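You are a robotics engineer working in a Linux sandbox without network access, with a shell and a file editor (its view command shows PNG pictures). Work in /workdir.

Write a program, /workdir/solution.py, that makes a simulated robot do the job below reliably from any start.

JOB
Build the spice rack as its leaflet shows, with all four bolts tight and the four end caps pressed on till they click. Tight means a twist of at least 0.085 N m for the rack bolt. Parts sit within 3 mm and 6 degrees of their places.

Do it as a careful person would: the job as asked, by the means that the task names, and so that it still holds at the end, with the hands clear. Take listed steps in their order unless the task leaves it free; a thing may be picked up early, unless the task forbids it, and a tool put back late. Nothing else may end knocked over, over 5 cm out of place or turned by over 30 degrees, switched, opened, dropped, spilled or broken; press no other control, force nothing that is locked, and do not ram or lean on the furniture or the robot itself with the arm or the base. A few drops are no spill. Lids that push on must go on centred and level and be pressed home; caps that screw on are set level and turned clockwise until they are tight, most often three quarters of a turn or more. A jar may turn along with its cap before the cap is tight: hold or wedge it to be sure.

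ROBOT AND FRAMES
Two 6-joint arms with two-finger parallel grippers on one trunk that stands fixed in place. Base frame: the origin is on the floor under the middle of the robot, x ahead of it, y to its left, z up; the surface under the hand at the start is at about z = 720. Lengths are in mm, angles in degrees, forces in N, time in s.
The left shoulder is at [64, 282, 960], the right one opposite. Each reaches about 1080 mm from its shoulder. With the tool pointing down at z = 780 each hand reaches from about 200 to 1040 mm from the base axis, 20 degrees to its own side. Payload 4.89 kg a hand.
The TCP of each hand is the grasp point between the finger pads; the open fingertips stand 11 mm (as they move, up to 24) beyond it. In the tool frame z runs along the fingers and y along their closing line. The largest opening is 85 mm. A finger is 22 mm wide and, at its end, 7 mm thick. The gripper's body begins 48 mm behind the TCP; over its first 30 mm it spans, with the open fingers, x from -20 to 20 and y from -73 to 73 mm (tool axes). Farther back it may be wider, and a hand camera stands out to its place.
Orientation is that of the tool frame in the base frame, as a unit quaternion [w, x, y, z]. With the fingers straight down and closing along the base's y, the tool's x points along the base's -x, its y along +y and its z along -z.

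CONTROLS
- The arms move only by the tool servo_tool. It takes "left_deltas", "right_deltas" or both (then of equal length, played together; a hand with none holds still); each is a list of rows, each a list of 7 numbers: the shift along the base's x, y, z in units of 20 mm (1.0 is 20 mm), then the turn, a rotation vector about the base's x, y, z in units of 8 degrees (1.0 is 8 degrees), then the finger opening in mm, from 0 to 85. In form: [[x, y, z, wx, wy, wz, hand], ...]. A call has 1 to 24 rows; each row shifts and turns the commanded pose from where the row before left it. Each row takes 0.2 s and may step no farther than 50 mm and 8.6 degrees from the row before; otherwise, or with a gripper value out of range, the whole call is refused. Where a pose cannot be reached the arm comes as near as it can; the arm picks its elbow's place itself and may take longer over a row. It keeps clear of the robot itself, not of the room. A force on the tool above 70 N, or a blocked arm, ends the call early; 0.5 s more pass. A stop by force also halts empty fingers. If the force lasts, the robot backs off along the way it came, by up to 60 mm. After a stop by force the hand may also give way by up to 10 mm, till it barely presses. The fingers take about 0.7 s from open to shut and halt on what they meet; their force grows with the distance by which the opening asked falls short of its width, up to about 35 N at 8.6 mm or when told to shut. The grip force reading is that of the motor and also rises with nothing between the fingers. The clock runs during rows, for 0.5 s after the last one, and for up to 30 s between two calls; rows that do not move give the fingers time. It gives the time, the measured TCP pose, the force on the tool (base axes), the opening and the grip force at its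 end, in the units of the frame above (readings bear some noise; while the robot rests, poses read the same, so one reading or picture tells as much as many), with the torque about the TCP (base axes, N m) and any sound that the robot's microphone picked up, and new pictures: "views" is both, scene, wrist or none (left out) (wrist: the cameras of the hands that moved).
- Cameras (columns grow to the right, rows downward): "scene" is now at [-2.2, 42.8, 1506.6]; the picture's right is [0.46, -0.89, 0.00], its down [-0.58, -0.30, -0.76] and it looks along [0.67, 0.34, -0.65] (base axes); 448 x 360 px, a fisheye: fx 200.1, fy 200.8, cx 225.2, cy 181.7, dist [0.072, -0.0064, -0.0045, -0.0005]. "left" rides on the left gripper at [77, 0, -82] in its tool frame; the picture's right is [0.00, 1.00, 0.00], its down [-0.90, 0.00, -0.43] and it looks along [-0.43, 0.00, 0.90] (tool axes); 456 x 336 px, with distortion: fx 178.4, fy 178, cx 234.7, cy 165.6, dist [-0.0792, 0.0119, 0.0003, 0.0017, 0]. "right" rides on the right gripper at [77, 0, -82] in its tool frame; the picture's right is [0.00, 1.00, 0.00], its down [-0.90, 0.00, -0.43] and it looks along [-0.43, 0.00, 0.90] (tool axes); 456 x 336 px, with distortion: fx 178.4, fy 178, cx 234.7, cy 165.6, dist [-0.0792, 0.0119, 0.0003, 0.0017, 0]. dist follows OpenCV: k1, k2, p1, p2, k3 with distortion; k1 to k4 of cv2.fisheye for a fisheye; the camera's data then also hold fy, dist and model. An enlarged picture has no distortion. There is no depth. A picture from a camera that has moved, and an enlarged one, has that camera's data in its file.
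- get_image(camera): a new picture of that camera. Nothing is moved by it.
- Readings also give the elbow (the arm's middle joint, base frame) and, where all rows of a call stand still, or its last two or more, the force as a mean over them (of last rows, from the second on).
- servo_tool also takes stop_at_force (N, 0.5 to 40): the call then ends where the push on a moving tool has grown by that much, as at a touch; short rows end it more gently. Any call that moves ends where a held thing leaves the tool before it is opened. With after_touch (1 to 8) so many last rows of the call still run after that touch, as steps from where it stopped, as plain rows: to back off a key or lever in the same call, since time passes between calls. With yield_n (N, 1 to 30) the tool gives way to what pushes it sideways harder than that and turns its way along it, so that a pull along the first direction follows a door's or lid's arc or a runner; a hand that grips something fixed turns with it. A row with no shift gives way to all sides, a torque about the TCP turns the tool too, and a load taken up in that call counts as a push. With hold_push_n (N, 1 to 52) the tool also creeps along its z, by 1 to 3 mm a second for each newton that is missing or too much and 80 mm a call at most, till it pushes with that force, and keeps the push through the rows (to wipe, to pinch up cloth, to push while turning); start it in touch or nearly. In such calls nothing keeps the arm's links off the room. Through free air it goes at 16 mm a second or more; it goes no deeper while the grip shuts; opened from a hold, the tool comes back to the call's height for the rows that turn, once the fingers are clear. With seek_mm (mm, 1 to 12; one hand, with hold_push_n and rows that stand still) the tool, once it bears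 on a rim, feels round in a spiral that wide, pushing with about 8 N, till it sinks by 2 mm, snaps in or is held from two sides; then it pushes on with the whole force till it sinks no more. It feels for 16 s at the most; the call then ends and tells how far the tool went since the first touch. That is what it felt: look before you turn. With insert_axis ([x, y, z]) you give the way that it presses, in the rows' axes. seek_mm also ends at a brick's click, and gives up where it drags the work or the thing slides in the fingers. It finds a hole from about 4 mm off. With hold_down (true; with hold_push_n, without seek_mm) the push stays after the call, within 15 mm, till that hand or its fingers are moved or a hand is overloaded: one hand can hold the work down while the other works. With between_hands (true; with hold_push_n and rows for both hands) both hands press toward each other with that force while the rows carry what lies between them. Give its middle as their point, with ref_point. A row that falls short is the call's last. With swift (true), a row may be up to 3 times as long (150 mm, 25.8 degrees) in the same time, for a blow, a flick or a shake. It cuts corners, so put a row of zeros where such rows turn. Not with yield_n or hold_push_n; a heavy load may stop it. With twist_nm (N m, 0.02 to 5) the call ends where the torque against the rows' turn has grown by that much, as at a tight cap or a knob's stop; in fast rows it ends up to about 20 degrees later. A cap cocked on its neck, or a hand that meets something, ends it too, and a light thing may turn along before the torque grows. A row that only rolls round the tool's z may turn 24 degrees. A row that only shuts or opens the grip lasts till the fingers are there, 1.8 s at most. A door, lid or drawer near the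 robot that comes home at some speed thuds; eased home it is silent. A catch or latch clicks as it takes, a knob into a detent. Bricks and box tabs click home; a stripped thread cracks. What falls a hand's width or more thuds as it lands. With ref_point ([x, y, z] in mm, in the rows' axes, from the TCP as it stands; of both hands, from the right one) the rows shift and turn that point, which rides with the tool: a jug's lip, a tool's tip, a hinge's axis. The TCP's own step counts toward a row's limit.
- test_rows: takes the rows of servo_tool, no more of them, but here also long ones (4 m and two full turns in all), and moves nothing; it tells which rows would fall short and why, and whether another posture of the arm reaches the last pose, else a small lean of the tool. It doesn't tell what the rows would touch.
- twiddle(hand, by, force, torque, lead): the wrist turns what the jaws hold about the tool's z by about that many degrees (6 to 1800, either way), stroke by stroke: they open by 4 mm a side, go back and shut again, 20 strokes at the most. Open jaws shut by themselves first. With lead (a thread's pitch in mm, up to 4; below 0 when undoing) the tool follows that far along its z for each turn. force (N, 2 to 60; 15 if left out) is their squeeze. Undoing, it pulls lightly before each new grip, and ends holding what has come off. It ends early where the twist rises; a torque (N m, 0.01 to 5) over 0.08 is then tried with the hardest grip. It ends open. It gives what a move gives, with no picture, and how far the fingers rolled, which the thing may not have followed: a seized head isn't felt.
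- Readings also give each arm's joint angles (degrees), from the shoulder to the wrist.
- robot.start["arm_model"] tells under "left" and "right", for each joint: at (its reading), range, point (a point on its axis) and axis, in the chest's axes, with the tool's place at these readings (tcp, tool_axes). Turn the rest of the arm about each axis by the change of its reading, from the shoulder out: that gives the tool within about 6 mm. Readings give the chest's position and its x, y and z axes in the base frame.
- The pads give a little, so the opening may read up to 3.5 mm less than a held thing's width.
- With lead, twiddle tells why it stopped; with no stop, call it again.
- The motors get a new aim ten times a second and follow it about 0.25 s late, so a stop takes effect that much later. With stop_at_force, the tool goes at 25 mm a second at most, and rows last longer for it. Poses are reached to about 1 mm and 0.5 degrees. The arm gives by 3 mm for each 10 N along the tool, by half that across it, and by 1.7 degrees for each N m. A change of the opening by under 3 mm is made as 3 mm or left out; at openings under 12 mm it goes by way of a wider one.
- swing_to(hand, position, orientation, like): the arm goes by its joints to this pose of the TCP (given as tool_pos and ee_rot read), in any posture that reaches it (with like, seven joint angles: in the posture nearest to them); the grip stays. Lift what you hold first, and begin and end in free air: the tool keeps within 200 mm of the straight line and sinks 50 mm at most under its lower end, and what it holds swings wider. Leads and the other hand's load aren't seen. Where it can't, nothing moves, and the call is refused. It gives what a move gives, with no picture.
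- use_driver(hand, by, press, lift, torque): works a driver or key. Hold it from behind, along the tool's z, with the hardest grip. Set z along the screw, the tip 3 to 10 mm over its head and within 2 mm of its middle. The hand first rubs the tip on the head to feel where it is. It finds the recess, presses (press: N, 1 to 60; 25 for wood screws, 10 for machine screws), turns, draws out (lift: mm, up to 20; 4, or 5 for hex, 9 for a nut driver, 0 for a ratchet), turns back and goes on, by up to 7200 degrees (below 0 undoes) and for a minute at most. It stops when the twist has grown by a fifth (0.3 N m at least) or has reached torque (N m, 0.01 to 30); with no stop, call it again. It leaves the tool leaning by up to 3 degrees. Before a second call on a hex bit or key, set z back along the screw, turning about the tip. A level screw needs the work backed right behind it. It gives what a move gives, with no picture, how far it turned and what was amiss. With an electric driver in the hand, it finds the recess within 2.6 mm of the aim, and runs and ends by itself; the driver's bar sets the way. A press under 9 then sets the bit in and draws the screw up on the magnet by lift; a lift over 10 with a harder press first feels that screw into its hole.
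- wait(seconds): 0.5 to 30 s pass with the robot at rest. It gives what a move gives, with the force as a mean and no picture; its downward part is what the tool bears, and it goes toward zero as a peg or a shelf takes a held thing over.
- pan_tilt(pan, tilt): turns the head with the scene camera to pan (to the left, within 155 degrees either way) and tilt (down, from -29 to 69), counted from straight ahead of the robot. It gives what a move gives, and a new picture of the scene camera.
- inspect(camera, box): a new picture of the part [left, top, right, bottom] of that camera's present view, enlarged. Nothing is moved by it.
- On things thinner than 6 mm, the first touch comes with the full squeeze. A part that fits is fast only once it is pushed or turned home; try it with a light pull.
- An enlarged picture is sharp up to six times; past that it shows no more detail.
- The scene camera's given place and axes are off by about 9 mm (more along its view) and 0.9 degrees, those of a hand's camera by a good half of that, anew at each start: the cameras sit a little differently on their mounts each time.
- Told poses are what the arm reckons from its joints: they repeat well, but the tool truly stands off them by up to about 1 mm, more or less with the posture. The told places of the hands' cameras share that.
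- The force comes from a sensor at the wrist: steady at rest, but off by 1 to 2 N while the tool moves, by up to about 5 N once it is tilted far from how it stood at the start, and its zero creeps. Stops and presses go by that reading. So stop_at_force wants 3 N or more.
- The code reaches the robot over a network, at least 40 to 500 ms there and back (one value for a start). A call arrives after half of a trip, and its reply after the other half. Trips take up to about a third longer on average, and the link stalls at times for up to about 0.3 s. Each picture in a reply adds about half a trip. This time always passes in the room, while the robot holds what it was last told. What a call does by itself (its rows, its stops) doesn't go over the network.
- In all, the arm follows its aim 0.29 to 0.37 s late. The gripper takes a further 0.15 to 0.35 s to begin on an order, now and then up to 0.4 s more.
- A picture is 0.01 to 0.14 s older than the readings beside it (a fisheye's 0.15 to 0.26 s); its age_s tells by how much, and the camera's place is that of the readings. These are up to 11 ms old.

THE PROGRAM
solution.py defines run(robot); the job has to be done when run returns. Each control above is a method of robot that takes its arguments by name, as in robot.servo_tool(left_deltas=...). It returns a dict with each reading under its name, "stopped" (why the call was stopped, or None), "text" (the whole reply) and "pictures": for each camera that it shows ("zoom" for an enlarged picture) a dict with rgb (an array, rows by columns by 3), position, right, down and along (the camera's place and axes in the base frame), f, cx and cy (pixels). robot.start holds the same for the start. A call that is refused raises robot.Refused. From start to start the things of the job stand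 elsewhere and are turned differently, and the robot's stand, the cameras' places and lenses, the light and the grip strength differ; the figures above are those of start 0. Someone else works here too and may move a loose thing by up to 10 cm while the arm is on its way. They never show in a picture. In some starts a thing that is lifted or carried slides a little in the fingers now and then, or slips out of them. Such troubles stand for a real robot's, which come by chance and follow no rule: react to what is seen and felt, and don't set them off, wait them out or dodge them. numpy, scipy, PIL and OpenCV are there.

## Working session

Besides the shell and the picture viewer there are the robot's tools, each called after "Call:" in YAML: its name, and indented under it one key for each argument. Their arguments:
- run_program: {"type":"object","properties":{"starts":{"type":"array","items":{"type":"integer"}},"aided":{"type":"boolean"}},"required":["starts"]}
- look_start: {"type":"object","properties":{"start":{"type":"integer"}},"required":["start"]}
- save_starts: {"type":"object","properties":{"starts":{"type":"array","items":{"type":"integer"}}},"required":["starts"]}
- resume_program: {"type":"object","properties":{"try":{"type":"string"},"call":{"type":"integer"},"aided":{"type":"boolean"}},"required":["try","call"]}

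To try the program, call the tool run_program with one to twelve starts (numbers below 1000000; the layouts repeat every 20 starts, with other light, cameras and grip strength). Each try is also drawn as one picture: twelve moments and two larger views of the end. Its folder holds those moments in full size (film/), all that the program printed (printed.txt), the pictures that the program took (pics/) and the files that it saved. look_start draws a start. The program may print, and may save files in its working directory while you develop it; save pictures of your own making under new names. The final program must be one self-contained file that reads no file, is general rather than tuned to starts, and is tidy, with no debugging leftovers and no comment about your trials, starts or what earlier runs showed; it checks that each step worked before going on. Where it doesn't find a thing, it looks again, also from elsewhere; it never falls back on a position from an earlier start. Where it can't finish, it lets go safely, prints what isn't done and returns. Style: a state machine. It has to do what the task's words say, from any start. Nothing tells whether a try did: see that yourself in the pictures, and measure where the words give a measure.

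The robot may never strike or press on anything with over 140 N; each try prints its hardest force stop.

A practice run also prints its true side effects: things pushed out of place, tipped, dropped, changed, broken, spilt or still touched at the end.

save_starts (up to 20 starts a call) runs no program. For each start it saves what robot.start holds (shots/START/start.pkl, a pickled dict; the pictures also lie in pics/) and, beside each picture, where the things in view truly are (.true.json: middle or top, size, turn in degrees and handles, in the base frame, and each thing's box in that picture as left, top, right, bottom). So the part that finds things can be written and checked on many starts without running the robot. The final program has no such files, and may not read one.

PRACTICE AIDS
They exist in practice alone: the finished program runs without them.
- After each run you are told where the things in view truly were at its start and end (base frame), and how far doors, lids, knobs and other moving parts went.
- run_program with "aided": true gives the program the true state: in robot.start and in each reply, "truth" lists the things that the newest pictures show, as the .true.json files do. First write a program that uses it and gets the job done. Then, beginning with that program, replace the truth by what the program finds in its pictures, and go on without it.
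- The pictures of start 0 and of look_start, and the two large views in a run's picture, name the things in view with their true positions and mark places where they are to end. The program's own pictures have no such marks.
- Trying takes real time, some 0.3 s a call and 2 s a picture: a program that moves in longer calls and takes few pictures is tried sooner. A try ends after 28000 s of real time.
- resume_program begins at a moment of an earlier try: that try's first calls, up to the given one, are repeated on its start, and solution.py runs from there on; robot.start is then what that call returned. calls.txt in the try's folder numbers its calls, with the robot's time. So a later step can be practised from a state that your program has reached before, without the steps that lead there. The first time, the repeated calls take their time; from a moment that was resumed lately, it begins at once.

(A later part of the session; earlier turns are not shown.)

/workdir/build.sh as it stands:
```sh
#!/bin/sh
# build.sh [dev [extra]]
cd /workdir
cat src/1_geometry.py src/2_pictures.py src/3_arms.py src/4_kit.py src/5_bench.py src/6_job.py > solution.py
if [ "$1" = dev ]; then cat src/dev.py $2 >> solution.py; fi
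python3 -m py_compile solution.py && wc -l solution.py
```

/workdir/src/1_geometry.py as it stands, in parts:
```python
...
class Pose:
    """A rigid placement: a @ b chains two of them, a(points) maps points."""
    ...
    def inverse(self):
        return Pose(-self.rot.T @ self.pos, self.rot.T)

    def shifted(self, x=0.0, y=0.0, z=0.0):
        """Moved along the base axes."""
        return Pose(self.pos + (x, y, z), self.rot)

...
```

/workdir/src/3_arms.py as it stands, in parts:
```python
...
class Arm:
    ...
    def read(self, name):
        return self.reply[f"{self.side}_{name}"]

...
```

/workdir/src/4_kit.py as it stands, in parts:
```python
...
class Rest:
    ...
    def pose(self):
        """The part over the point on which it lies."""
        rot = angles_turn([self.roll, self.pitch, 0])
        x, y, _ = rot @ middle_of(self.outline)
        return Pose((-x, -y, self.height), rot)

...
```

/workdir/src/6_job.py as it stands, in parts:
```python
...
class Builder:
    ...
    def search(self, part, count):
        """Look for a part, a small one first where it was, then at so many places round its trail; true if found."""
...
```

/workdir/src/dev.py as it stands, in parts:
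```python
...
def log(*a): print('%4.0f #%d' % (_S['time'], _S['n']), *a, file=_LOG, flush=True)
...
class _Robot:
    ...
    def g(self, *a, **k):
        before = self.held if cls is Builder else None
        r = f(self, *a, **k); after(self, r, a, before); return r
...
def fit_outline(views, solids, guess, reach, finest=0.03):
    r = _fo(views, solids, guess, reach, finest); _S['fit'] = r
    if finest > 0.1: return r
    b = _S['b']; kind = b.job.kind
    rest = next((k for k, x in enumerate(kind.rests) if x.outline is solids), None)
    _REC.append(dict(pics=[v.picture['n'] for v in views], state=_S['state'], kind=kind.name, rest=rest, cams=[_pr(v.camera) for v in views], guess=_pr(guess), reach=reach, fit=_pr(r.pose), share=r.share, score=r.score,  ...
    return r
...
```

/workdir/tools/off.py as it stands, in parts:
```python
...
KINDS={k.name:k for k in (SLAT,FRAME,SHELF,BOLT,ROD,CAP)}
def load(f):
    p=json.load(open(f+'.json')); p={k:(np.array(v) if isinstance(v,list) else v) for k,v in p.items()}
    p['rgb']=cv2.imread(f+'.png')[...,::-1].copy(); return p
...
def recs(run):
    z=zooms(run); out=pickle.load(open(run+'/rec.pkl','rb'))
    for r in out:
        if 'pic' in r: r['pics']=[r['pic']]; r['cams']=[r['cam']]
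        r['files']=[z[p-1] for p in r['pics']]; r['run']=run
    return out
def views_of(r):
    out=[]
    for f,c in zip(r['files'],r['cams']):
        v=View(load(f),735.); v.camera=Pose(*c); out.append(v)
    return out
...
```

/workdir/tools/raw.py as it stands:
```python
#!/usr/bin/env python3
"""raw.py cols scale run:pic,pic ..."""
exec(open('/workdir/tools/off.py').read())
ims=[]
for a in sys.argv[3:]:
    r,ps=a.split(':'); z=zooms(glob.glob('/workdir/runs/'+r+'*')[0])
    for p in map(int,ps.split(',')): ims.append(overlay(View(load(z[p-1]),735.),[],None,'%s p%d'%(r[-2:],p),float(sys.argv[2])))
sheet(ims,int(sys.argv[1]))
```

```bash
cd /workdir && ./build.sh && awk '/JOB fit side frame/{p=1} /JOB fit slat \[ 17/{p=0} p' runs/045_start0/log.txt | grep -v "settled\|locate" | cut -c1-170 | head -75; echo ======; awk '/JOB fit side frame/{p=1} /JOB fit upper/{p=0} p' runs/045_start6/log.txt | grep -v "settled\|locate" | cut -c1-170 | head -50
```

```text
1986 solution.py
 623 #217 JOB fit side frame [   0. -135.  130.] attempt 1
 631 #221   rack True [710.09  81.34   0.  ] h0.09 n6 miss 0.47 tilt 0
 636 #223   measure side frame p77 [0.14 0.23 0.  ] h0.00 share 1.00 T-d [ 0.2 -1.   0. ] yaw -90.0 tilt 0
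 636 #223   plan left o36 c0 y0 t0 s186 y0 t0 s107 cpu 104
 650 #229   hold p78 [ 0.22  0.   -0.  ] share 0.55 raw [ 0.22  0.   -0.  ] T-d [-0.8 -0.6  0.7] yaw -90.0 tilt 0
 657 #231     feel True gap 0.1 o 18.8 F [-0.3, -0.1, -1.1] T [0.01, -0.05, 0.04]
 663 #235   measure side frame p79 [-0.06 -0.48  0.  ] h-0.08 share 1.00 T-d [-0.2  0.1  0. ] yaw -90.0 tilt 0
 663 #235 JOB fit side frame [  0. 135. 130.] attempt 1
 670 #239   rack True [709.95  81.38   0.  ] h-0.07 n6 miss 0.41 tilt 0
 674 #241   measure side frame p82 [0.19 0.1  0.  ] h-0.12 share 1.00 T-d [ 0.2 -0.8  0. ] yaw -90.0 tilt 0
 674 #241   plan left o36 c0 y-0 t0 s190 y-0 t0 s228 cpu 105
 689 #248   hold p83 [ 0.56  0.   -0.  ] share 0.49 raw [ 0.56  0.   -0.  ] T-d [-0.9  0.1  0.4] yaw -90.0 tilt 0
 703 #254     feel True gap 0.3 o 18.8 F [-0.6, -0.4, -1.0] T [0.09, -0.06, 0.03]
 709 #258   measure side frame p84 [-0.38 -0.33  0.  ] h0.27 share 1.00 T-d [ 0.3 -1.1  0. ] yaw -90.0 tilt 0
 709 #258 JOB fit upper shelf [  0.   0. 133.] attempt 1
 756 #279   mount right [-1.33 -1.31 -3.86 -0.   -0.26  0.16] level 735.20 [709.71  80.72   0.  ] h0.02
 756 #279 JOB fit upper shelf [  0.   0. 133.] attempt 1
 762 #283   rack True [709.78  80.85   0.  ] h0.04 n4 miss 0.05 tilt 14
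 766 #285   measure upper shelf p95 [0.05 0.   0.  ] h-0.02 share 1.00 T-d [ 0.3 -0.7 -0.3] yaw -90.0 tilt 0
 766 #285   plan right o85 c0 y90 t0 s213 y90 t0 s89 cpu 109
 782 #291   hold p96 [0. 0. 0.] share 0.21 raw [ 0.99 -0.    0.  ] T-d [ 0.3 -0.2 -8.4] yaw -90.0 tilt 0
 794 #297     feel True gap 31.7 o 78.8 F [-0.2, 0.0, -1.4] T [0.12, 0.03, 0.04]
 805 #302     feel True gap 32.1 o 78.8 F [0.2, 0.4, -1.6] T [0.0, 0.06, 0.01]
 820 #309     feel True gap 31.9 o 78.8 F [-0.1, 0.5, -1.0] T [0.06, -0.07, 0.05]
 835 #315     feel True gap 11.2 o 78.8 F [0.3, 0.2, 0.6] T [-0.06, -0.01, 0.03]
 840 #317     feel True gap 8.6 o 78.8 F [-0.3, 0.0, -1.7] T [0.11, -0.06, 0.03]
 846 #319     feel True gap 11.3 o 78.8 F [-0.1, 0.3, -1.1] T [-0.25, -0.05, -0.03]
 851 #321     feel True gap 8.4 o 78.8 F [-0.9, 0.5, -0.7] T [-0.46, -0.01, -0.07]
 856 #323     feel True gap 11.2 o 78.8 F [-0.2, 0.2, -2.4] T [-0.11, -0.01, 0.01]
 862 #325     feel True gap 11.6 o 78.8 F [0.1, -0.3, -1.3] T [0.16, -0.02, 0.0]
 867 #327     feel True gap 8.7 o 78.8 F [-0.2, 0.2, -1.0] T [0.12, 0.04, 0.05]
 881 #332     feel True gap 8.1 o 78.8 F [-0.8, 0.2, -2.0] T [-0.05, -0.08, 0.04]
 886 #334     feel True gap 8.3 o 78.8 F [-0.3, 0.4, -2.0] T [-0.01, -0.03, 0.06]
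 892 #336     feel True gap 8.2 o 78.8 F [-0.4, 0.0, -1.7] T [0.04, -0.04, 0.03]
 896 #338     feel True gap 11.6 o 78.8 F [0.1, 0.4, -1.5] T [0.08, -0.07, -0.03]
 901 #340     feel True gap 8.3 o 78.8 F [-0.5, -0.1, -1.9] T [-0.05, -0.09, 0.01]
 906 #342     feel True gap 11.5 o 78.8 F [-0.3, -0.3, -1.4] T [0.21, -0.07, 0.02]
 911 #344     feel True gap 11.5 o 78.8 F [0.1, 0.3, -1.2] T [0.15, 0.02, 0.04]
 924 #350     feel True gap 31.4 o 78.8 F [0.1, 0.3, -1.0] T [-0.25, -0.08, 0.04]
 943 #358     feel True gap 11.4 o 78.8 F [-0.2, -0.1, -1.6] T [0.15, 0.01, 0.02]
 948 #360     feel True gap 8.4 o 78.8 F [0.0, 0.2, -1.1] T [-0.28, -0.09, 0.08]
 953 #362     feel True gap 11.3 o 78.8 F [-0.1, 0.5, -1.6] T [-0.32, 0.01, 0.02]
 959 #364     feel True gap 8.6 o 78.8 F [0.1, 0.3, -0.7] T [0.18, 0.03, 0.0]
 964 #366     feel True gap 11.2 o 78.8 F [0.1, 0.3, -2.0] T [-0.12, 0.03, -0.01]
 969 #368     feel True gap 11.6 o 78.8 F [-0.4, 0.1, -0.9] T [0.15, -0.07, 0.01]
 974 #370     feel True gap 8.2 o 78.8 F [-0.3, 0.4, -1.7] T [-0.15, -0.06, 0.03]
 987 #377     feel True gap 46.0 o 78.8 F [0.1, 0.4, -2.4] T [-0.14, -0.01, 0.01]
 996 #382     feel True gap 45.8 o 78.8 F [-0.1, 0.0, -1.6] T [-0.04, -0.01, 0.04]
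 998 #383 TROUBLE in insert the upper shelf does not go into its place
1017 #391     feel True gap 8.1 o 78.8 F [-0.1, 0.0, -2.4] T [-0.05, -0.02, 0.03]
1031 #396     feel True gap 8.2 o 78.8 F [-0.1, 0.0, -2.3] T [-0.04, -0.03, 0.04]
1050 #404     feel True gap 8.3 o 78.8 F [0.4, 0.2, -2.5] T [-0.06, 0.05, 0.03]
1064 #409     feel True gap 8.2 o 78.8 F [0.1, 0.0, -3.0] T [-0.05, 0.0, 0.04]
1082 #416     feel True gap 8.1 o 78.8 F [0.1, -0.4, -1.7] T [-0.03, 0.01, 0.04]
1094 #420     feel True gap 8.2 o 78.8 F [-0.1, -0.3, -2.3] T [0.01, -0.02, 0.04]
1113 #428     feel True gap 8.3 o 78.8 F [0.3, -0.7, -2.0] T [0.06, 0.03, 0.04]
1127 #433     feel True gap 8.0 o 78.8 F [0.1, -0.7, -2.4] T [0.07, 0.02, 0.03]
1142 #438     feel True gap 8.0 o 78.8 F [0.3, -0.6, -2.5] T [0.03, 0.05, 0.03]
1144 #439 TROUBLE in insert the upper shelf does not go into its place
1144 #439   set_down
1148 #440     feel True gap 20.8 o 78.8 F [-0.4, -0.1, -2.7] T [-0.08, -0.06, -0.01]
1152 #442 JOB fit upper shelf [  0.   0. 133.] attempt 4
1152 #442   find_missing
1166 #447   leaflet p97 [218.27  -8.92 -15.  ] h7.71
1217 #463     identify 4 views [572.5  80.8  15.6] [-0. -0. 90.] rest 1 1.69/0.94 T-d [ 0.5 -0.8  1.1] yaw -90.0 tilt 0
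1217 #463   examine p105 True [572.5  80.8  15.6] [-0. -0. 90.] rest 1 T-d [ 0.5 -0.8  1.1] yaw -90.0 tilt 0 cpu 134
1217 #463 JOB fit upper shelf [  0.   0. 133.] attempt 5
1255 #467   rack True [709.74  80.79   0.  ] h-0.04 n4 miss 0.05 tilt 0
1255 #467   plan left o85 c0 y90 t0 s316 y90 t0 s176 cpu 134
1277 #477   hold p108 [0. 0. 0.] share 0.55 raw [ 0.33  0.   -0.  ] T-d [-0.  -0.4 -1.1] yaw -90.0 tilt 0
1293 #483     feel True gap 1.4 o 79.2 F [-0.2, -0.9, -1.1] T [0.14, -0.08, 0.01]
1300 #487   measure upper shelf p109 [-0.55  0.09  0.  ] h-0.07 share 1.00 T-d [ 0.4 -0.2 -0.3] yaw -90.0 tilt 0
======
 643 #291 JOB fit side frame [   0. -135.  130.] attempt 1
 650 #295   rack True [609.98 130.11  -0.  ] h0.11 n6 miss 0.52 tilt 0
 652 #297   measure side frame p82 [ 0.63 -0.14  0.  ] h0.00 share 1.00 T-d [-0.  -0.3  0. ] yaw -90.0 tilt 0
 652 #297   plan left o36 c0 y0 t0 s288 y0 t0 s215 cpu 105
 665 #303   hold p83 [ 0.01  0.   -5.77] share 0.74 raw [ 0.01  0.   -5.77] T-d [-0.2 -0.   0.5] yaw -90.0 tilt 0
 671 #305     feel True gap -0.2 o 18.9 F [0.1, 0.1, -1.5] T [0.0, 0.0, 0.01]
 676 #309   measure side frame p84 [0.28 0.08 0.  ] h-0.27 share 1.00 T-d [-0.5 -0.2  0. ] yaw -90.0 tilt 0
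 676 #309 JOB fit side frame [  0. 135. 130.] attempt 1
 681 #313   rack True [610.1  130.41  -0.  ] h0.18 n6 miss 0.52 tilt 0
 684 #315   measure side frame p87 [0.44 0.   0.  ] h0.00 share 1.00 T-d [ 0.3 -0.5  0. ] yaw -90.0 tilt 0
 684 #315   plan left o36 c0 y0 t0 s286 y0 t0 s336 cpu 105
 697 #322   hold p88 [0. 0. 0.] share 0.08 raw [ 1.05 -0.   -0.  ] T-d [  0.1  -0.5 -14.1] yaw -90.0 tilt 0
 702 #325     feel True gap 14.1 o 18.9 F [0.4, 0.3, -1.2] T [-0.06, 0.11, 0.01]
 704 #327   hold p89 [0. 0. 0.] share 0.11 raw [-0.   0.   1.2] T-d [ -0.3  -0.6 -13.8] yaw -90.0 tilt 0
 709 #329     feel True gap 14.1 o 18.9 F [-0.1, 0.6, -1.1] T [-0.07, -0.09, -0.02]
 710 #331   hold p90 [0. 0. 0.] share 0.08 raw [-0.01  0.    1.49] T-d [  0.3  -0.4 -13.9] yaw -90.0 tilt 0
 716 #334     feel True gap 13.9 o 18.9 F [0.5, 0.1, -1.8] T [0.01, -0.03, 0.0]
 718 #336   hold p91 [0. 0. 0.] share 0.07 raw [ 0.74 -0.    0.  ] T-d [ -0.   -0.6 -14.1] yaw -90.0 tilt 0
 727 #341     feel True gap 14.2 o 18.9 F [0.2, 0.1, -1.5] T [-0.01, 0.0, 0.0]
 728 #343   hold p92 [0. 0. 0.] share 0.07 raw [ 0.65 -0.   -0.  ] T-d [  0.1  -0.1 -14.3] yaw -90.0 tilt 0
 738 #349     feel True gap 13.9 o 18.9 F [0.8, 0.1, -1.3] T [0.0, 0.09, -0.01]
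 740 #351   hold p93 [0. 0. 0.] share 0.07 raw [ 0.92 -0.    0.  ] T-d [  0.2   0.6 -13.9] yaw -90.0 tilt 1
 750 #357     feel True gap 14.2 o 19.1 F [1.3, -0.1, -2.6] T [0.04, 0.07, -0.26]
 751 #359   hold p94 [0. 0. 0.] share 0.07 raw [ 0.95 -0.    0.  ] T-d [ -0.2  -0.2 -13.8] yaw -88.0 tilt 0
 756 #361     feel True gap 14.0 o 19.1 F [0.5, -0.1, -2.6] T [0.01, -0.01, 0.13]
 758 #363   hold p95 [0. 0. 0.] share 0.07 raw [ 0.9 -0.  -0. ] T-d [  0.4  -0.3 -14.1] yaw -91.0 tilt 0
 762 #365     feel True gap 15.4 o 18.9 F [0.7, 0.1, -1.7] T [-0.02, 0.06, 0.0]
 764 #367   hold p96 [0. 0. 0.] share 0.07 raw [ 0.05  0.   -0.  ] T-d [ -0.6  -0.3 -13.9] yaw -90.0 tilt 1
 774 #373     feel True gap 15.1 o 18.9 F [0.7, 0.0, -1.5] T [0.02, -0.02, -0.01]
 775 #374 TROUBLE in insert the side frame does not go into its place
 784 #378     feel True gap 14.4 o 18.9 F [0.0, 0.4, -1.3] T [-0.11, 0.08, 0.01]
 793 #383     feel True gap 14.6 o 18.9 F [0.3, 0.2, -1.6] T [0.0, 0.0, -0.02]
 804 #390     feel True gap 14.3 o 18.9 F [0.6, 0.4, -1.7] T [-0.02, -0.04, -0.03]
 816 #397     feel True gap 14.4 o 18.9 F [0.2, 0.7, -1.7] T [-0.08, 0.0, -0.01]
 822 #401     feel True gap 28.1 o 18.9 F [0.2, -0.1, -1.6] T [0.04, 0.01, -0.02]
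 828 #406     feel True gap 26.1 o 18.9 F [0.3, 0.5, -2.2] T [-0.07, 0.0, -0.03]
 836 #410     feel True gap 14.4 o 19.1 F [0.8, 0.3, -2.1] T [0.01, -0.04, 0.12]
 847 #417     feel True gap 15.2 o 18.9 F [0.4, 0.0, -1.6] T [0.01, 0.05, -0.02]
 853 #421     feel True gap 26.6 o 18.9 F [0.8, 0.2, -2.3] T [-0.04, 0.08, -0.03]
 854 #422 TROUBLE in insert the side frame does not go into its place
 854 #422   set_down
 856 #423     feel True gap 33.5 o 18.9 F [0.1, -0.1, -1.2] T [0.03, 0.02, 0.0]
 859 #425 JOB fit side frame [  0. 135. 130.] attempt 4
 859 #425   find_missing
 863 #428   leaflet p97 [225.95   9.51 -15.  ] h10.73
 912 #442     identify 3 views [678.9 479.7 136. ] [   0.    0. -180.] rest 1 1.88/0.91 T-d [-0.  -0.5 -0. ] yaw -90.0 tilt 0
 912 #442   examine p104 True [678.9 479.7 136. ] [   0.    0. -180.] rest 1 T-d [-0.  -0.5 -0. ] yaw -90.0 tilt 0 cpu 176
 912 #442 JOB fit side frame [  0. 135. 130.] attempt 5
 949 #446   rack True [609.87 130.35  -0.  ] h0.13 n6 miss 0.55 tilt 0
 949 #446   plan left o36 c0 y0 t0 s286 y0 t0 s336 cpu 176
```

```bash
cd /workdir && awk '/JOB fit slat \[ 17/{p=1} p' runs/045_start0/log.txt | grep -v "settled\|locate\|leaflet\|identify\|find_missing" | cut -c1-170 | head -60; echo; grep -H " hold p" runs/0[34]*/log.txt | python3 -c "
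import sys,re
for l in sys.stdin:
    m=re.search(r'T-d \[(.*?)\]',l)
    if m:
        v=[float(x) for x in m.group(1).split()]
        if 3<max(map(abs,v))<25: print(l[5:].replace('/log.txt','').strip()[:170])
" | awk '{k=$1; if(c[k]++<2) print}' | head -50
```

```text
1300 #487 JOB fit slat [ 17.   0. 152.] attempt 1
1306 #491   rack True [709.51  80.19   0.  ] h-0.04 n4 miss 0.17 tilt 0
1311 #493   measure slat p112 [-0.35 -0.26  0.  ] h-0.10 share 1.00 T-d [ 0.1 -0.5  0. ] yaw -93.0 tilt 0
1311 #493   plan left o27 c0 y87 t0 s332 y90 t0 s152 cpu 135
1329 #500     ['heard: thud']
1329 #500 DROP slat row 2 of 14 [654.01 368.95 201.03]
1331 #501 TROUBLE in carry dropped on purpose
1331 #501     at [663.1 332.6 235.8] h-92.43 from [654.89 375.52  20.  ] to [726.51  80.18 152.  ]
1333 #502 JOB fit slat [ 17.   0. 152.] attempt 3
1380 #521   examine p121 True [656.7 374.6  19.8] [ 0. -0. 86.] rest 0 T-d [ 0.3 -0.6  0.2] yaw -94.0 tilt 0 cpu 159
1380 #521 JOB fit slat [ 17.   0. 152.] attempt 4
1414 #525   rack True [709.69  80.05   0.  ] h-0.01 n4 miss 0.21 tilt 0
1414 #525   plan left o27 c0 y86 t0 s331 y90 t0 s151 cpu 160
1435 #534   hold p124 [0. 0. 0.] share 1.00 raw [ 0.34 -0.    0.  ] T-d [-0.3 -0.4 -2.1] yaw -90.0 tilt 1
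1443 #538     feel True gap 3.7 o 18.0 F [-0.6, -0.8, 1.8] T [0.05, -0.09, 0.04]
1451 #542   measure slat p125 [-0.26 -0.1   0.  ] h-0.14 share 1.00 T-d [ 0.2 -0.8  0. ] yaw -90.0 tilt 0
1460 #545   touch -0.20
1462 #546 JOB fit slat [-17.   0. 152.] attempt 1
1462 #546   no plan
1462 #546   drag
1462 #546 TROUBLE in drag no slat can be taken
1466 #548 JOB fit slat [-17.   0. 152.] attempt 11
1508 #567   examine p134 True [627.9 249.2  12.6] [90. -2. 89.] rest 1 T-d [ 0.1 -0.3  0.4] yaw -91.0 tilt 90 cpu 182
1508 #567 JOB fit slat [-17.   0. 152.] attempt 12
1508 #567   plan left o23 c0 y89 t14 s358 y0 t16 s263 rest 0 [649.62 373.7    9.  ] h0.02 cpu 185
1560 #579     feel True gap 0.1 o 13.9 F [-0.7, -0.9, 1.5] T [0.09, -0.17, 0.03]
1563 #581 JOB fit slat [-17.   0. 152.] attempt 13
1606 #600   examine p143 True [648.9 373.8   9.4] [90.  0.  0.] rest 1 T-d [ 0.1 -0.8 -0.4] yaw -180.0 tilt 90 cpu 205
1606 #600 JOB fit slat [-17.   0. 152.] attempt 14
1606 #600   no plan
1606 #600   drag
1629 #604     feel True gap -2.3 o 0.0 F [-0.1, -1.0, 1.5] T [0.12, 0.0, 0.03]
1635 #606 JOB fit slat [-17.   0. 152.] attempt 15
1677 #625   examine p152 True [648.8 396.8  14.3] [0. 0. 0.] rest 0 T-d [ 0.2 -0.8 -0.3] yaw -180.0 tilt 180 cpu 223
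1677 #625 JOB fit slat [-17.   0. 152.] attempt 16
1696 #629   rack True [709.76  80.     0.  ] h0.00 n2 miss 0.01 tilt 0
1696 #629   plan left o27 c0 y0 t0 s346 y90 t0 s180 cpu 224
1718 #637 DROP gap x 3.3
1718 #637 TROUBLE in carry dropped on purpose
1718 #637     at [712.6 368.8 113.1] h-89.68 from [648.77 396.82  14.26] to [692.76  80.   152.  ]
1722 #639 JOB fit slat [-17.   0. 152.] attempt 18
1766 #658   examine p163 True [717.2 375.6  16.5] [27. -0. 90.] rest 0 T-d [ 1.  -0.6 -0.2] yaw -90.0 tilt 155 cpu 253
1766 #658 JOB fit slat [-17.   0. 152.] attempt 19
1792 #662   rack True [709.68  80.03   0.  ] h-0.05 n2 miss 0.06 tilt 0
1792 #662   plan left o27 c0 y90 t27 s137 y90 t0 s181 cpu 253
1813 #671     ['heard: thud']
1813 #671 DROP slat row 5 of 14 [716.29 296.68 236.26]
1816 #672 TROUBLE in carry dropped on purpose
1816 #672     at [708.9 221.4 235.4] h-90.32 from [717.23 375.59  16.47] to [692.68  80.04 152.  ]
1817 #673 JOB fit slat [-17.   0. 152.] attempt 21
1857 #692   examine p174 True [683.2 318.5  40.3] [129. -19. -94.] rest 1 T-d [0.3 0.5 1.5] yaw -95.0 tilt 54 cpu 277
1857 #692 JOB fit slat [-17.   0. 152.] attempt 22
1857 #692   plan left o30 c0 y-94 t11 s291 y0 t8 s271 rest 0 [679.62 375.28   6.65] h0.02 cpu 280
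1908 #705     feel True gap -2.3 o 13.9 F [0.0, -1.6, 1.0] T [0.19, -0.03, 0.02]
1911 #707 JOB fit slat [-17.   0. 152.] attempt 23
1954 #726   examine p183 True [675.6 373.9   9.3] [90.  0.  0.] rest 1 T-d [ 0.5 -0.9 -0.3] yaw 0.0 tilt 90 cpu 302
1954 #726 JOB fit slat [-17.   0. 152.] attempt 24
1954 #726   no plan
1954 #726   drag
1980 #730     feel True gap -2.4 o 0.0 F [-0.9, -1.7, 2.1] T [0.19, -0.09, 0.05]

034_start3: 974 #490   hold p120 [-0.03  0.    0.  ] share 0.82 raw [-0.03  0.    0.  ] T-d [-2.8 -1.5  3.3] yaw -133.0 tilt 1
034_start3: 982 #495   hold p121 [ 0.16 -0.    0.  ] share 0.80 raw [ 0.16 -0.    0.  ] T-d [-3.2 -1.1  3.1] yaw -134.0 tilt 0
034_start6:2504 #1140   hold p422 [0. 0. 0.] share 0.00 raw [0. 0. 0.] T-d [-0.6 -1.3 -3.4] yaw -91.0 tilt 10
034_start8:2131 #930   hold p303 [-2.   -0.    0.01] share 0.81 raw [-2.   -0.    0.01] T-d [ 0.9  0.3 -8.8] yaw -91.0 tilt 61
037_start1: 338 #172   hold p47 [0. 0. 0.] share 0.32 raw [0.35 0.   0.  ] T-d [ 0.2 -0.6 -3.5] yaw -90.0 tilt 0
041_start15: 322 #138   hold p39 [0. 0. 0.] share 0.07 raw [0.38 0.   0.  ] T-d [  0.3  -0.2 -14.1] yaw -90.0 tilt 0
041_start15: 333 #146   hold p40 [0. 0. 0.] share 0.05 raw [-0.66 -0.   -0.  ] T-d [  0.1   0.3 -14.9] yaw -90.0 tilt 0
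045_start0: 782 #291   hold p96 [0. 0. 0.] share 0.21 raw [ 0.99 -0.    0.  ] T-d [ 0.3 -0.2 -8.4] yaw -90.0 tilt 0
045_start17: 360 #142   hold p49 [0. 0. 0.] share 0.97 raw [-0.53  0.   -0.  ] T-d [ 0.2 -1.5 -6.8] yaw -90.0 tilt 5
045_start6: 173 #74   hold p27 [ 4.41 -0.    0.03] share 0.43 raw [ 4.41 -0.    0.03] T-d [-1.1 -4.3  2.2] yaw -90.0 tilt 1
045_start6: 697 #322   hold p88 [0. 0. 0.] share 0.08 raw [ 1.05 -0.   -0.  ] T-d [  0.1  -0.5 -14.1] yaw -90.0 tilt 0
045_start9: 588 #235   hold p72 [ 2.89 -0.   -0.01] share 0.93 raw [ 2.89 -0.   -0.01] T-d [ 0.4 -4.3  0.9] yaw 90.0 tilt 0
```

```bash
cd /workdir && tail -22 runs/045_start0/log.txt | cut -c1-170; python3 tools/raw.py 4 0.85 045_start0:171,172,176,180,185,189,193,194,195,196,197,198
```

```text
1954 #726 JOB fit slat [-17.   0. 152.] attempt 24
1954 #726   no plan
1954 #726   drag
1980 #730     feel True gap -2.4 o 0.0 F [-0.9, -1.7, 2.1] T [0.19, -0.09, 0.05]
1985 #732 JOB fit slat [-17.   0. 152.] attempt 25
1985 #732   find_missing
1990 #735   leaflet p184 [218.45  -8.86 -15.  ] h7.73
2005 #743     locate p188 4 views at [676. 374.  30.] -> [675. 366.   7.] cpu 311
2028 #751     locate p192 4 views at [675. 366.   7.] -> [676. 366.   8.] cpu 317
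2028 #751     identify 4 views [675.8 365.1  13.3] [-1.  0.  0.] rest 0 2.00/1.00 T-d [ 0.3 -1.   0.7] yaw 0.0 tilt 0
2028 #751   examine p192 True [675.8 365.   14.4] [-0.  0.  0.] rest 0 T-d [ 0.3 -1.  -0.4] yaw 0.0 tilt 0 cpu 325
2028 #751 JOB fit slat [-17.   0. 152.] attempt 26
2053 #757       pattern p195 r25 0.82[698.  73.]
2060 #761   rack True [698.08  71.92   0.  ] h5.17 n2 miss 0.08 tilt 0
2060 #761   plan left o27 c0 y0 t0 s316 y-85 t0 s192 cpu 326
2077 #768   hold p198 [0. 0. 0.] share 1.00 raw [0.05 0.   0.  ] T-d [-0.3 -0.4 -1.4] yaw -85.0 tilt 0
2083 #771     settled [ 0.06 -0.18] 0.10
2086 #772     feel True gap 2.4 o 18.0 F [-0.5, -1.3, 2.5] T [0.23, -0.08, 0.05]
2094 #776   measure slat p199 [ 0.19 -0.26  0.  ] h-0.01 share 1.00 T-d [ 0.6 -0.6  1. ] yaw -85.0 tilt 0
2103 #779   touch 0.50
2104 #780   finish
2110 #781 END jobs left 0 cpu 327
```

View /tmp/m.png

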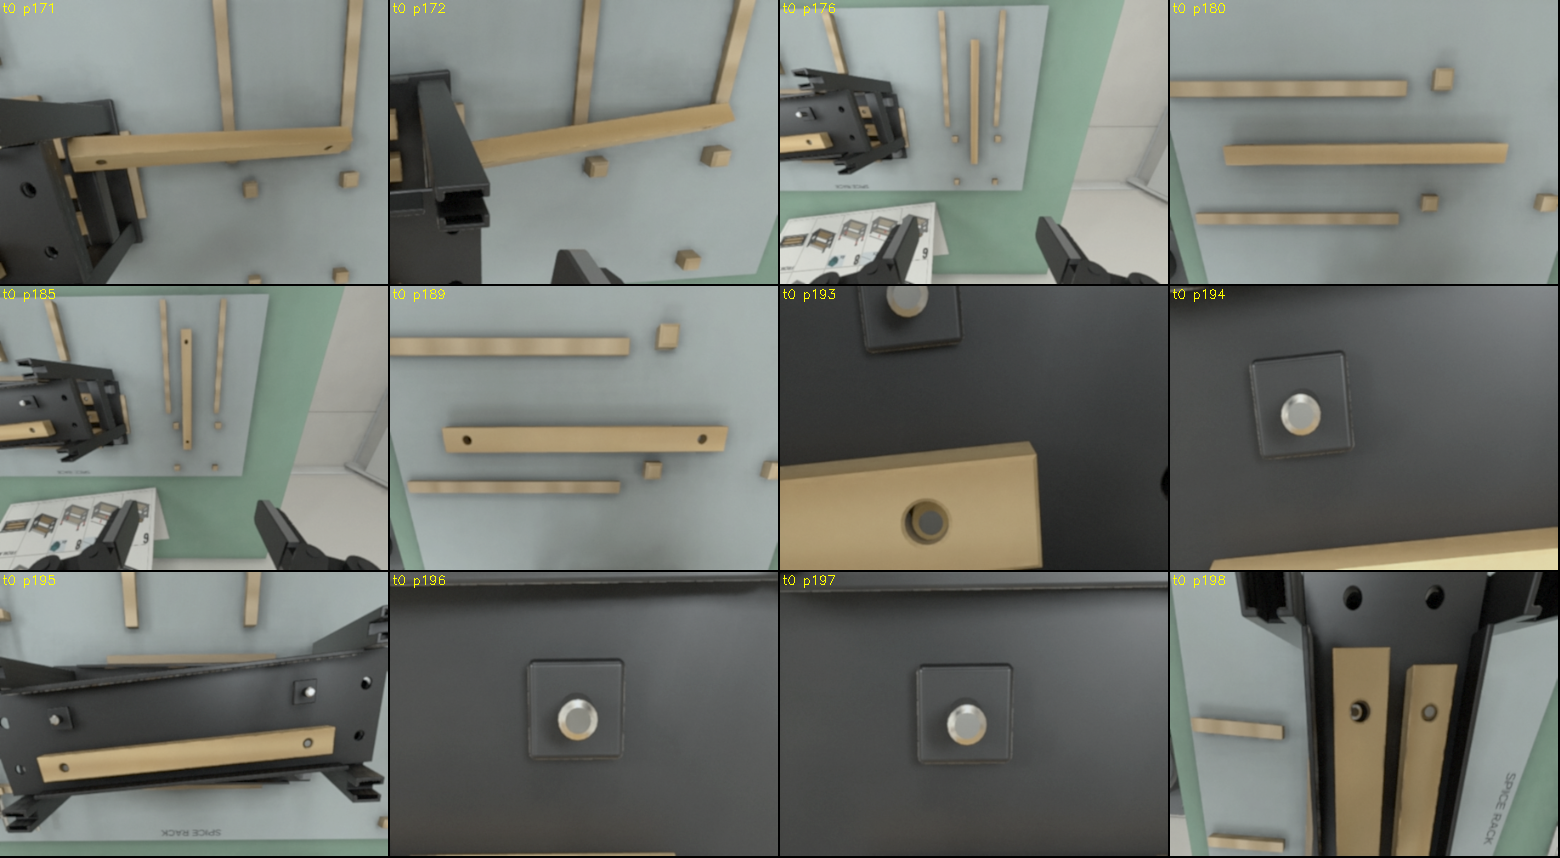

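```bash
cd /workdir && cat > tools/slide.py <<'E'
exec(open('/workdir/tools/off.py').read())
from multiprocessing import Pool
def one(r):
    k=KINDS[r['kind']]; v=views_of(r); g=Pose(*r['guess'])
    a=fit_outline(v,k.in_hand,g,(5,0,0,0,0,0))
    b=fit_outline(v,k.in_hand,g.shifted(z=-7),(0,0,10,0,0,0))
    c=fit_outline(v,k.in_hand,g.shifted(z=-7),(5,0,10,0,0,0))
    m=re.search(r'T-d \[(.*?)\].*tilt (\S+)',r['truth'])
    t=[float(x) for x in m.group(1).split()]+[float(m.group(2))] if m else [np.nan]*4
    return dict(run=r['run'].split('/')[-1],pic=r['pics'][0],kind=k.name,t=t,**{n:(g.inverse()(f.pose.pos)[0],f.pose.pos[2]-g.pos[2],f.share,f.score) for n,f in zip('abc',(a,b,c))})
R=[r for run in sorted(glob.glob('/workdir/runs/03[3-8]*')+glob.glob('/workdir/runs/04*')) if os.path.exists(run+'/rec.pkl') for r in recs(run) if r['state']=='insert' and tuple(np.ravel(r.get('reach')))==(5,0,0,0,0,0)]
print(len(R))
with Pool(6) as p: out=p.map(one,R)
pickle.dump(out,open('/tmp/slide.pkl','wb'))
E
time OMP_NUM_THREADS=1 python3 tools/slide.py; python3 - <<'E'
import pickle,numpy as np
np.set_printoptions(precision=2,suppress=True,linewidth=200)
out=pickle.load(open('/tmp/slide.pkl','rb'))
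for k in ('slat','side frame','upper shelf','guard rod','end cap','bolt'):
    o=[r for r in out if r['kind']==k]; n=[r for r in o if abs(r['t'][2])<2]
    print(k,len(o),len(n),'b z pct',np.percentile([r['b'][1] for r in n],[0,5,50,95,100]),'c z',np.percentile([r['c'][1] for r in n],[0,5,50,95,100]),'b-a score',np.percentile([r['b'][3]-r['a'][3] for r in n],[0,50,100]))
    seen={}
    for r in o:
        if abs(r['t'][2])>=2.5 or r['b'][1]<-3 or (k in('slat','upper shelf') and r['c'][1]<-3):
            seen[r['run']]=seen.get(r['run'],0)+1
            if seen[r['run']]<3: print('   ',r['run'],r['pic'],np.array(r['t']),*(np.array(r[n]) for n in 'abc'))
E
```

```text
Traceback (most recent call last):
  File "/workdir/tools/slide.py", line 11, in <module>
    R=[r for run in sorted(glob.glob('/workdir/runs/03[3-8]*')+glob.glob('/workdir/runs/04*')) if os.path.exists(run+'/rec.pkl') for r in recs(run) if r['state']=='insert' and tuple(np.ravel(r.get('reach')))==(5,0,0,0,0,0)]
                                                                                                                                          ~~~~^^^^^
  File "<string>", line 14, in recs
IndexError: list index out of range

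real	0m1.092s
user	0m0.895s
sys	0m0.120s
Traceback (most recent call last):
  File "<stdin>", line 3, in <module>
FileNotFoundError: [Errno 2] No such file or directory: '/tmp/slide.pkl'
```

```bash
cd /workdir && python3 - <<'E'
s=open('tools/slide.py').read()
s=s.replace("R=[r for run","def safe(run):\n    try: return recs(run)\n    except Exception: return []\nR=[r for run").replace("for r in recs(run) if r['state']","for r in safe(run) if r['state']")
open('tools/slide.py','w').write(s)
E
cat > /tmp/sl2.py <<'E'
import pickle,numpy as np
np.set_printoptions(precision=2,suppress=True,linewidth=200)
out=pickle.load(open('/tmp/slide.pkl','rb'))
for k in ('slat','side frame','upper shelf','guard rod','end cap','bolt'):
    o=[r for r in out if r['kind']==k]; n=[r for r in o if abs(r['t'][2])<2]
    if not n: continue
    print(k,len(o),len(n),'b z pct',np.percentile([r['b'][1] for r in n],[0,5,50,95,100]),'c z',np.percentile([r['c'][1] for r in n],[0,5,50,95,100]),'b-a score',np.percentile([r['b'][3]-r['a'][3] for r in n],[0,50,100]))
    seen={}
    for r in o:
        if abs(r['t'][2])>=3 or r['b'][1]<-3 or (k in('slat','upper shelf') and r['c'][1]<-3):
            seen[r['run']]=seen.get(r['run'],0)+1
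            if seen[r['run']]<2 and len(seen)<12: print('   ',r['run'],r['pic'],np.array(r['t']),*(np.array(r[n]) for n in 'abc'))
E
time OMP_NUM_THREADS=1 python3 tools/slide.py; python3 /tmp/sl2.py
```

```text
195
slat 109 99 b z pct [-3.71 -1.69  1.25  5.17  8.  ] c z [-7.13  0.05  3.84  5.9   7.16] b-a score [-0.28  0.05  0.65]
    043_start5 54 [ 0.1  0.3 -3.   0. ] [0.26 0.   1.   2.02] [-0.   -1.    1.    1.98] [0.8 2.5 1.  2.1]
    045_start17 49 [ 0.2 -0.9 -6.8  5. ] [-0.53  0.    0.97  1.83] [ 0.   -1.05  0.98  1.78] [-1.01  1.04  0.96  1.87]
    045_start2 184 [  0.6  -0.    1.  177. ] [0.67 0.   0.54 1.15] [-0.   -2.2   0.62  1.24] [-2.04 -7.13  0.74  1.52]
    045_start3 101 [0.1 0.3 0.1 0. ] [0.87 0.   1.   1.91] [ 0.   -3.03  0.97  1.71] [1.34 1.9  1.   2.  ]
side frame 70 48 b z pct [-7.48 -2.62 -0.17  0.46  0.6 ] c z [-6.25 -2.41 -0.39  5.45  5.85] b-a score [-0.09  0.    0.08]
    041_start0 59 [ 6.3 -0.  -6.6  0. ] [-6.14  0.    0.51  0.68] [-0.01 -6.29  0.71  1.03] [-0.52 -5.73  0.71  1.05]
    041_start15 39 [ -0.1  -0.2 -14.1   0. ] [0.38 0.   0.07 0.11] [  0.01 -13.8    0.76   1.43] [  0.39 -14.27   0.76   1.45]
    041_start18 69 [ 3.   0.2 -0.5  0. ] [-3.16  0.    0.17  0.09] [ 0.   -3.29  0.23  0.16] [0.59 4.37 0.29 0.29]
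    042_start18 125 [-0.2  0.4 -0.1  0. ] [0.6  0.   0.34 0.2 ] [ 0.01 -5.22  0.26  0.26] [ 0.71 -5.8   0.25  0.27]
    045_start6 83 [ 5.3 -0.  -5.3  0. ] [-5.49  0.    0.57  0.93] [ 0.01 -5.77  0.74  1.53] [-0.02 -5.73  0.74  1.53]
    045_start8 68 [ 3.6 -0.8 -3.4  0. ] [-3.6   0.    0.53  0.63] [-0.   -3.43  0.59  1.  ] [ 0.25 -3.76  0.6   1.01]
    045_start9 77 [-3.3 -1.2  0.4  0. ] [2.74 0.   0.   0.05] [ 0.02 -7.48  0.    0.04] [ 0.3  -1.63  0.    0.04]
upper shelf 16 15 b z pct [-4.19 -3.46 -1.53  1.56  3.1 ] c z [-3.95 -3.8  -1.04  1.65  3.42] b-a score [-0.65  0.05  0.78]
    041_start3 76 [-0.4 -0.3  1.1  0. ] [0.76 0.   0.68 1.42] [-0.01 -4.19  0.48  0.78] [ 0.7  -0.41  0.71  1.46]
    045_start0 96 [ 0.3 -1.2 -8.4  0. ] [0.99 0.   0.21 0.24] [ 0.   -6.4   0.54  0.92] [ 0.42 -6.11  0.5   1.04]
    045_start2 105 [0.3 0.3 0.5 0. ] [-0.26  0.    0.73  1.26] [-0.   -0.43  0.68  1.28] [-0.97 -3.95  0.57  1.15]
    045_start3 84 [-0.5 -1.6 -0.1  0. ] [0.57 0.   0.68 1.12] [-0.   -3.14  0.75  1.54] [-0.42 -3.5   0.73  1.57]
real	0m7.405s
user	0m11.992s
sys	0m0.954s
```

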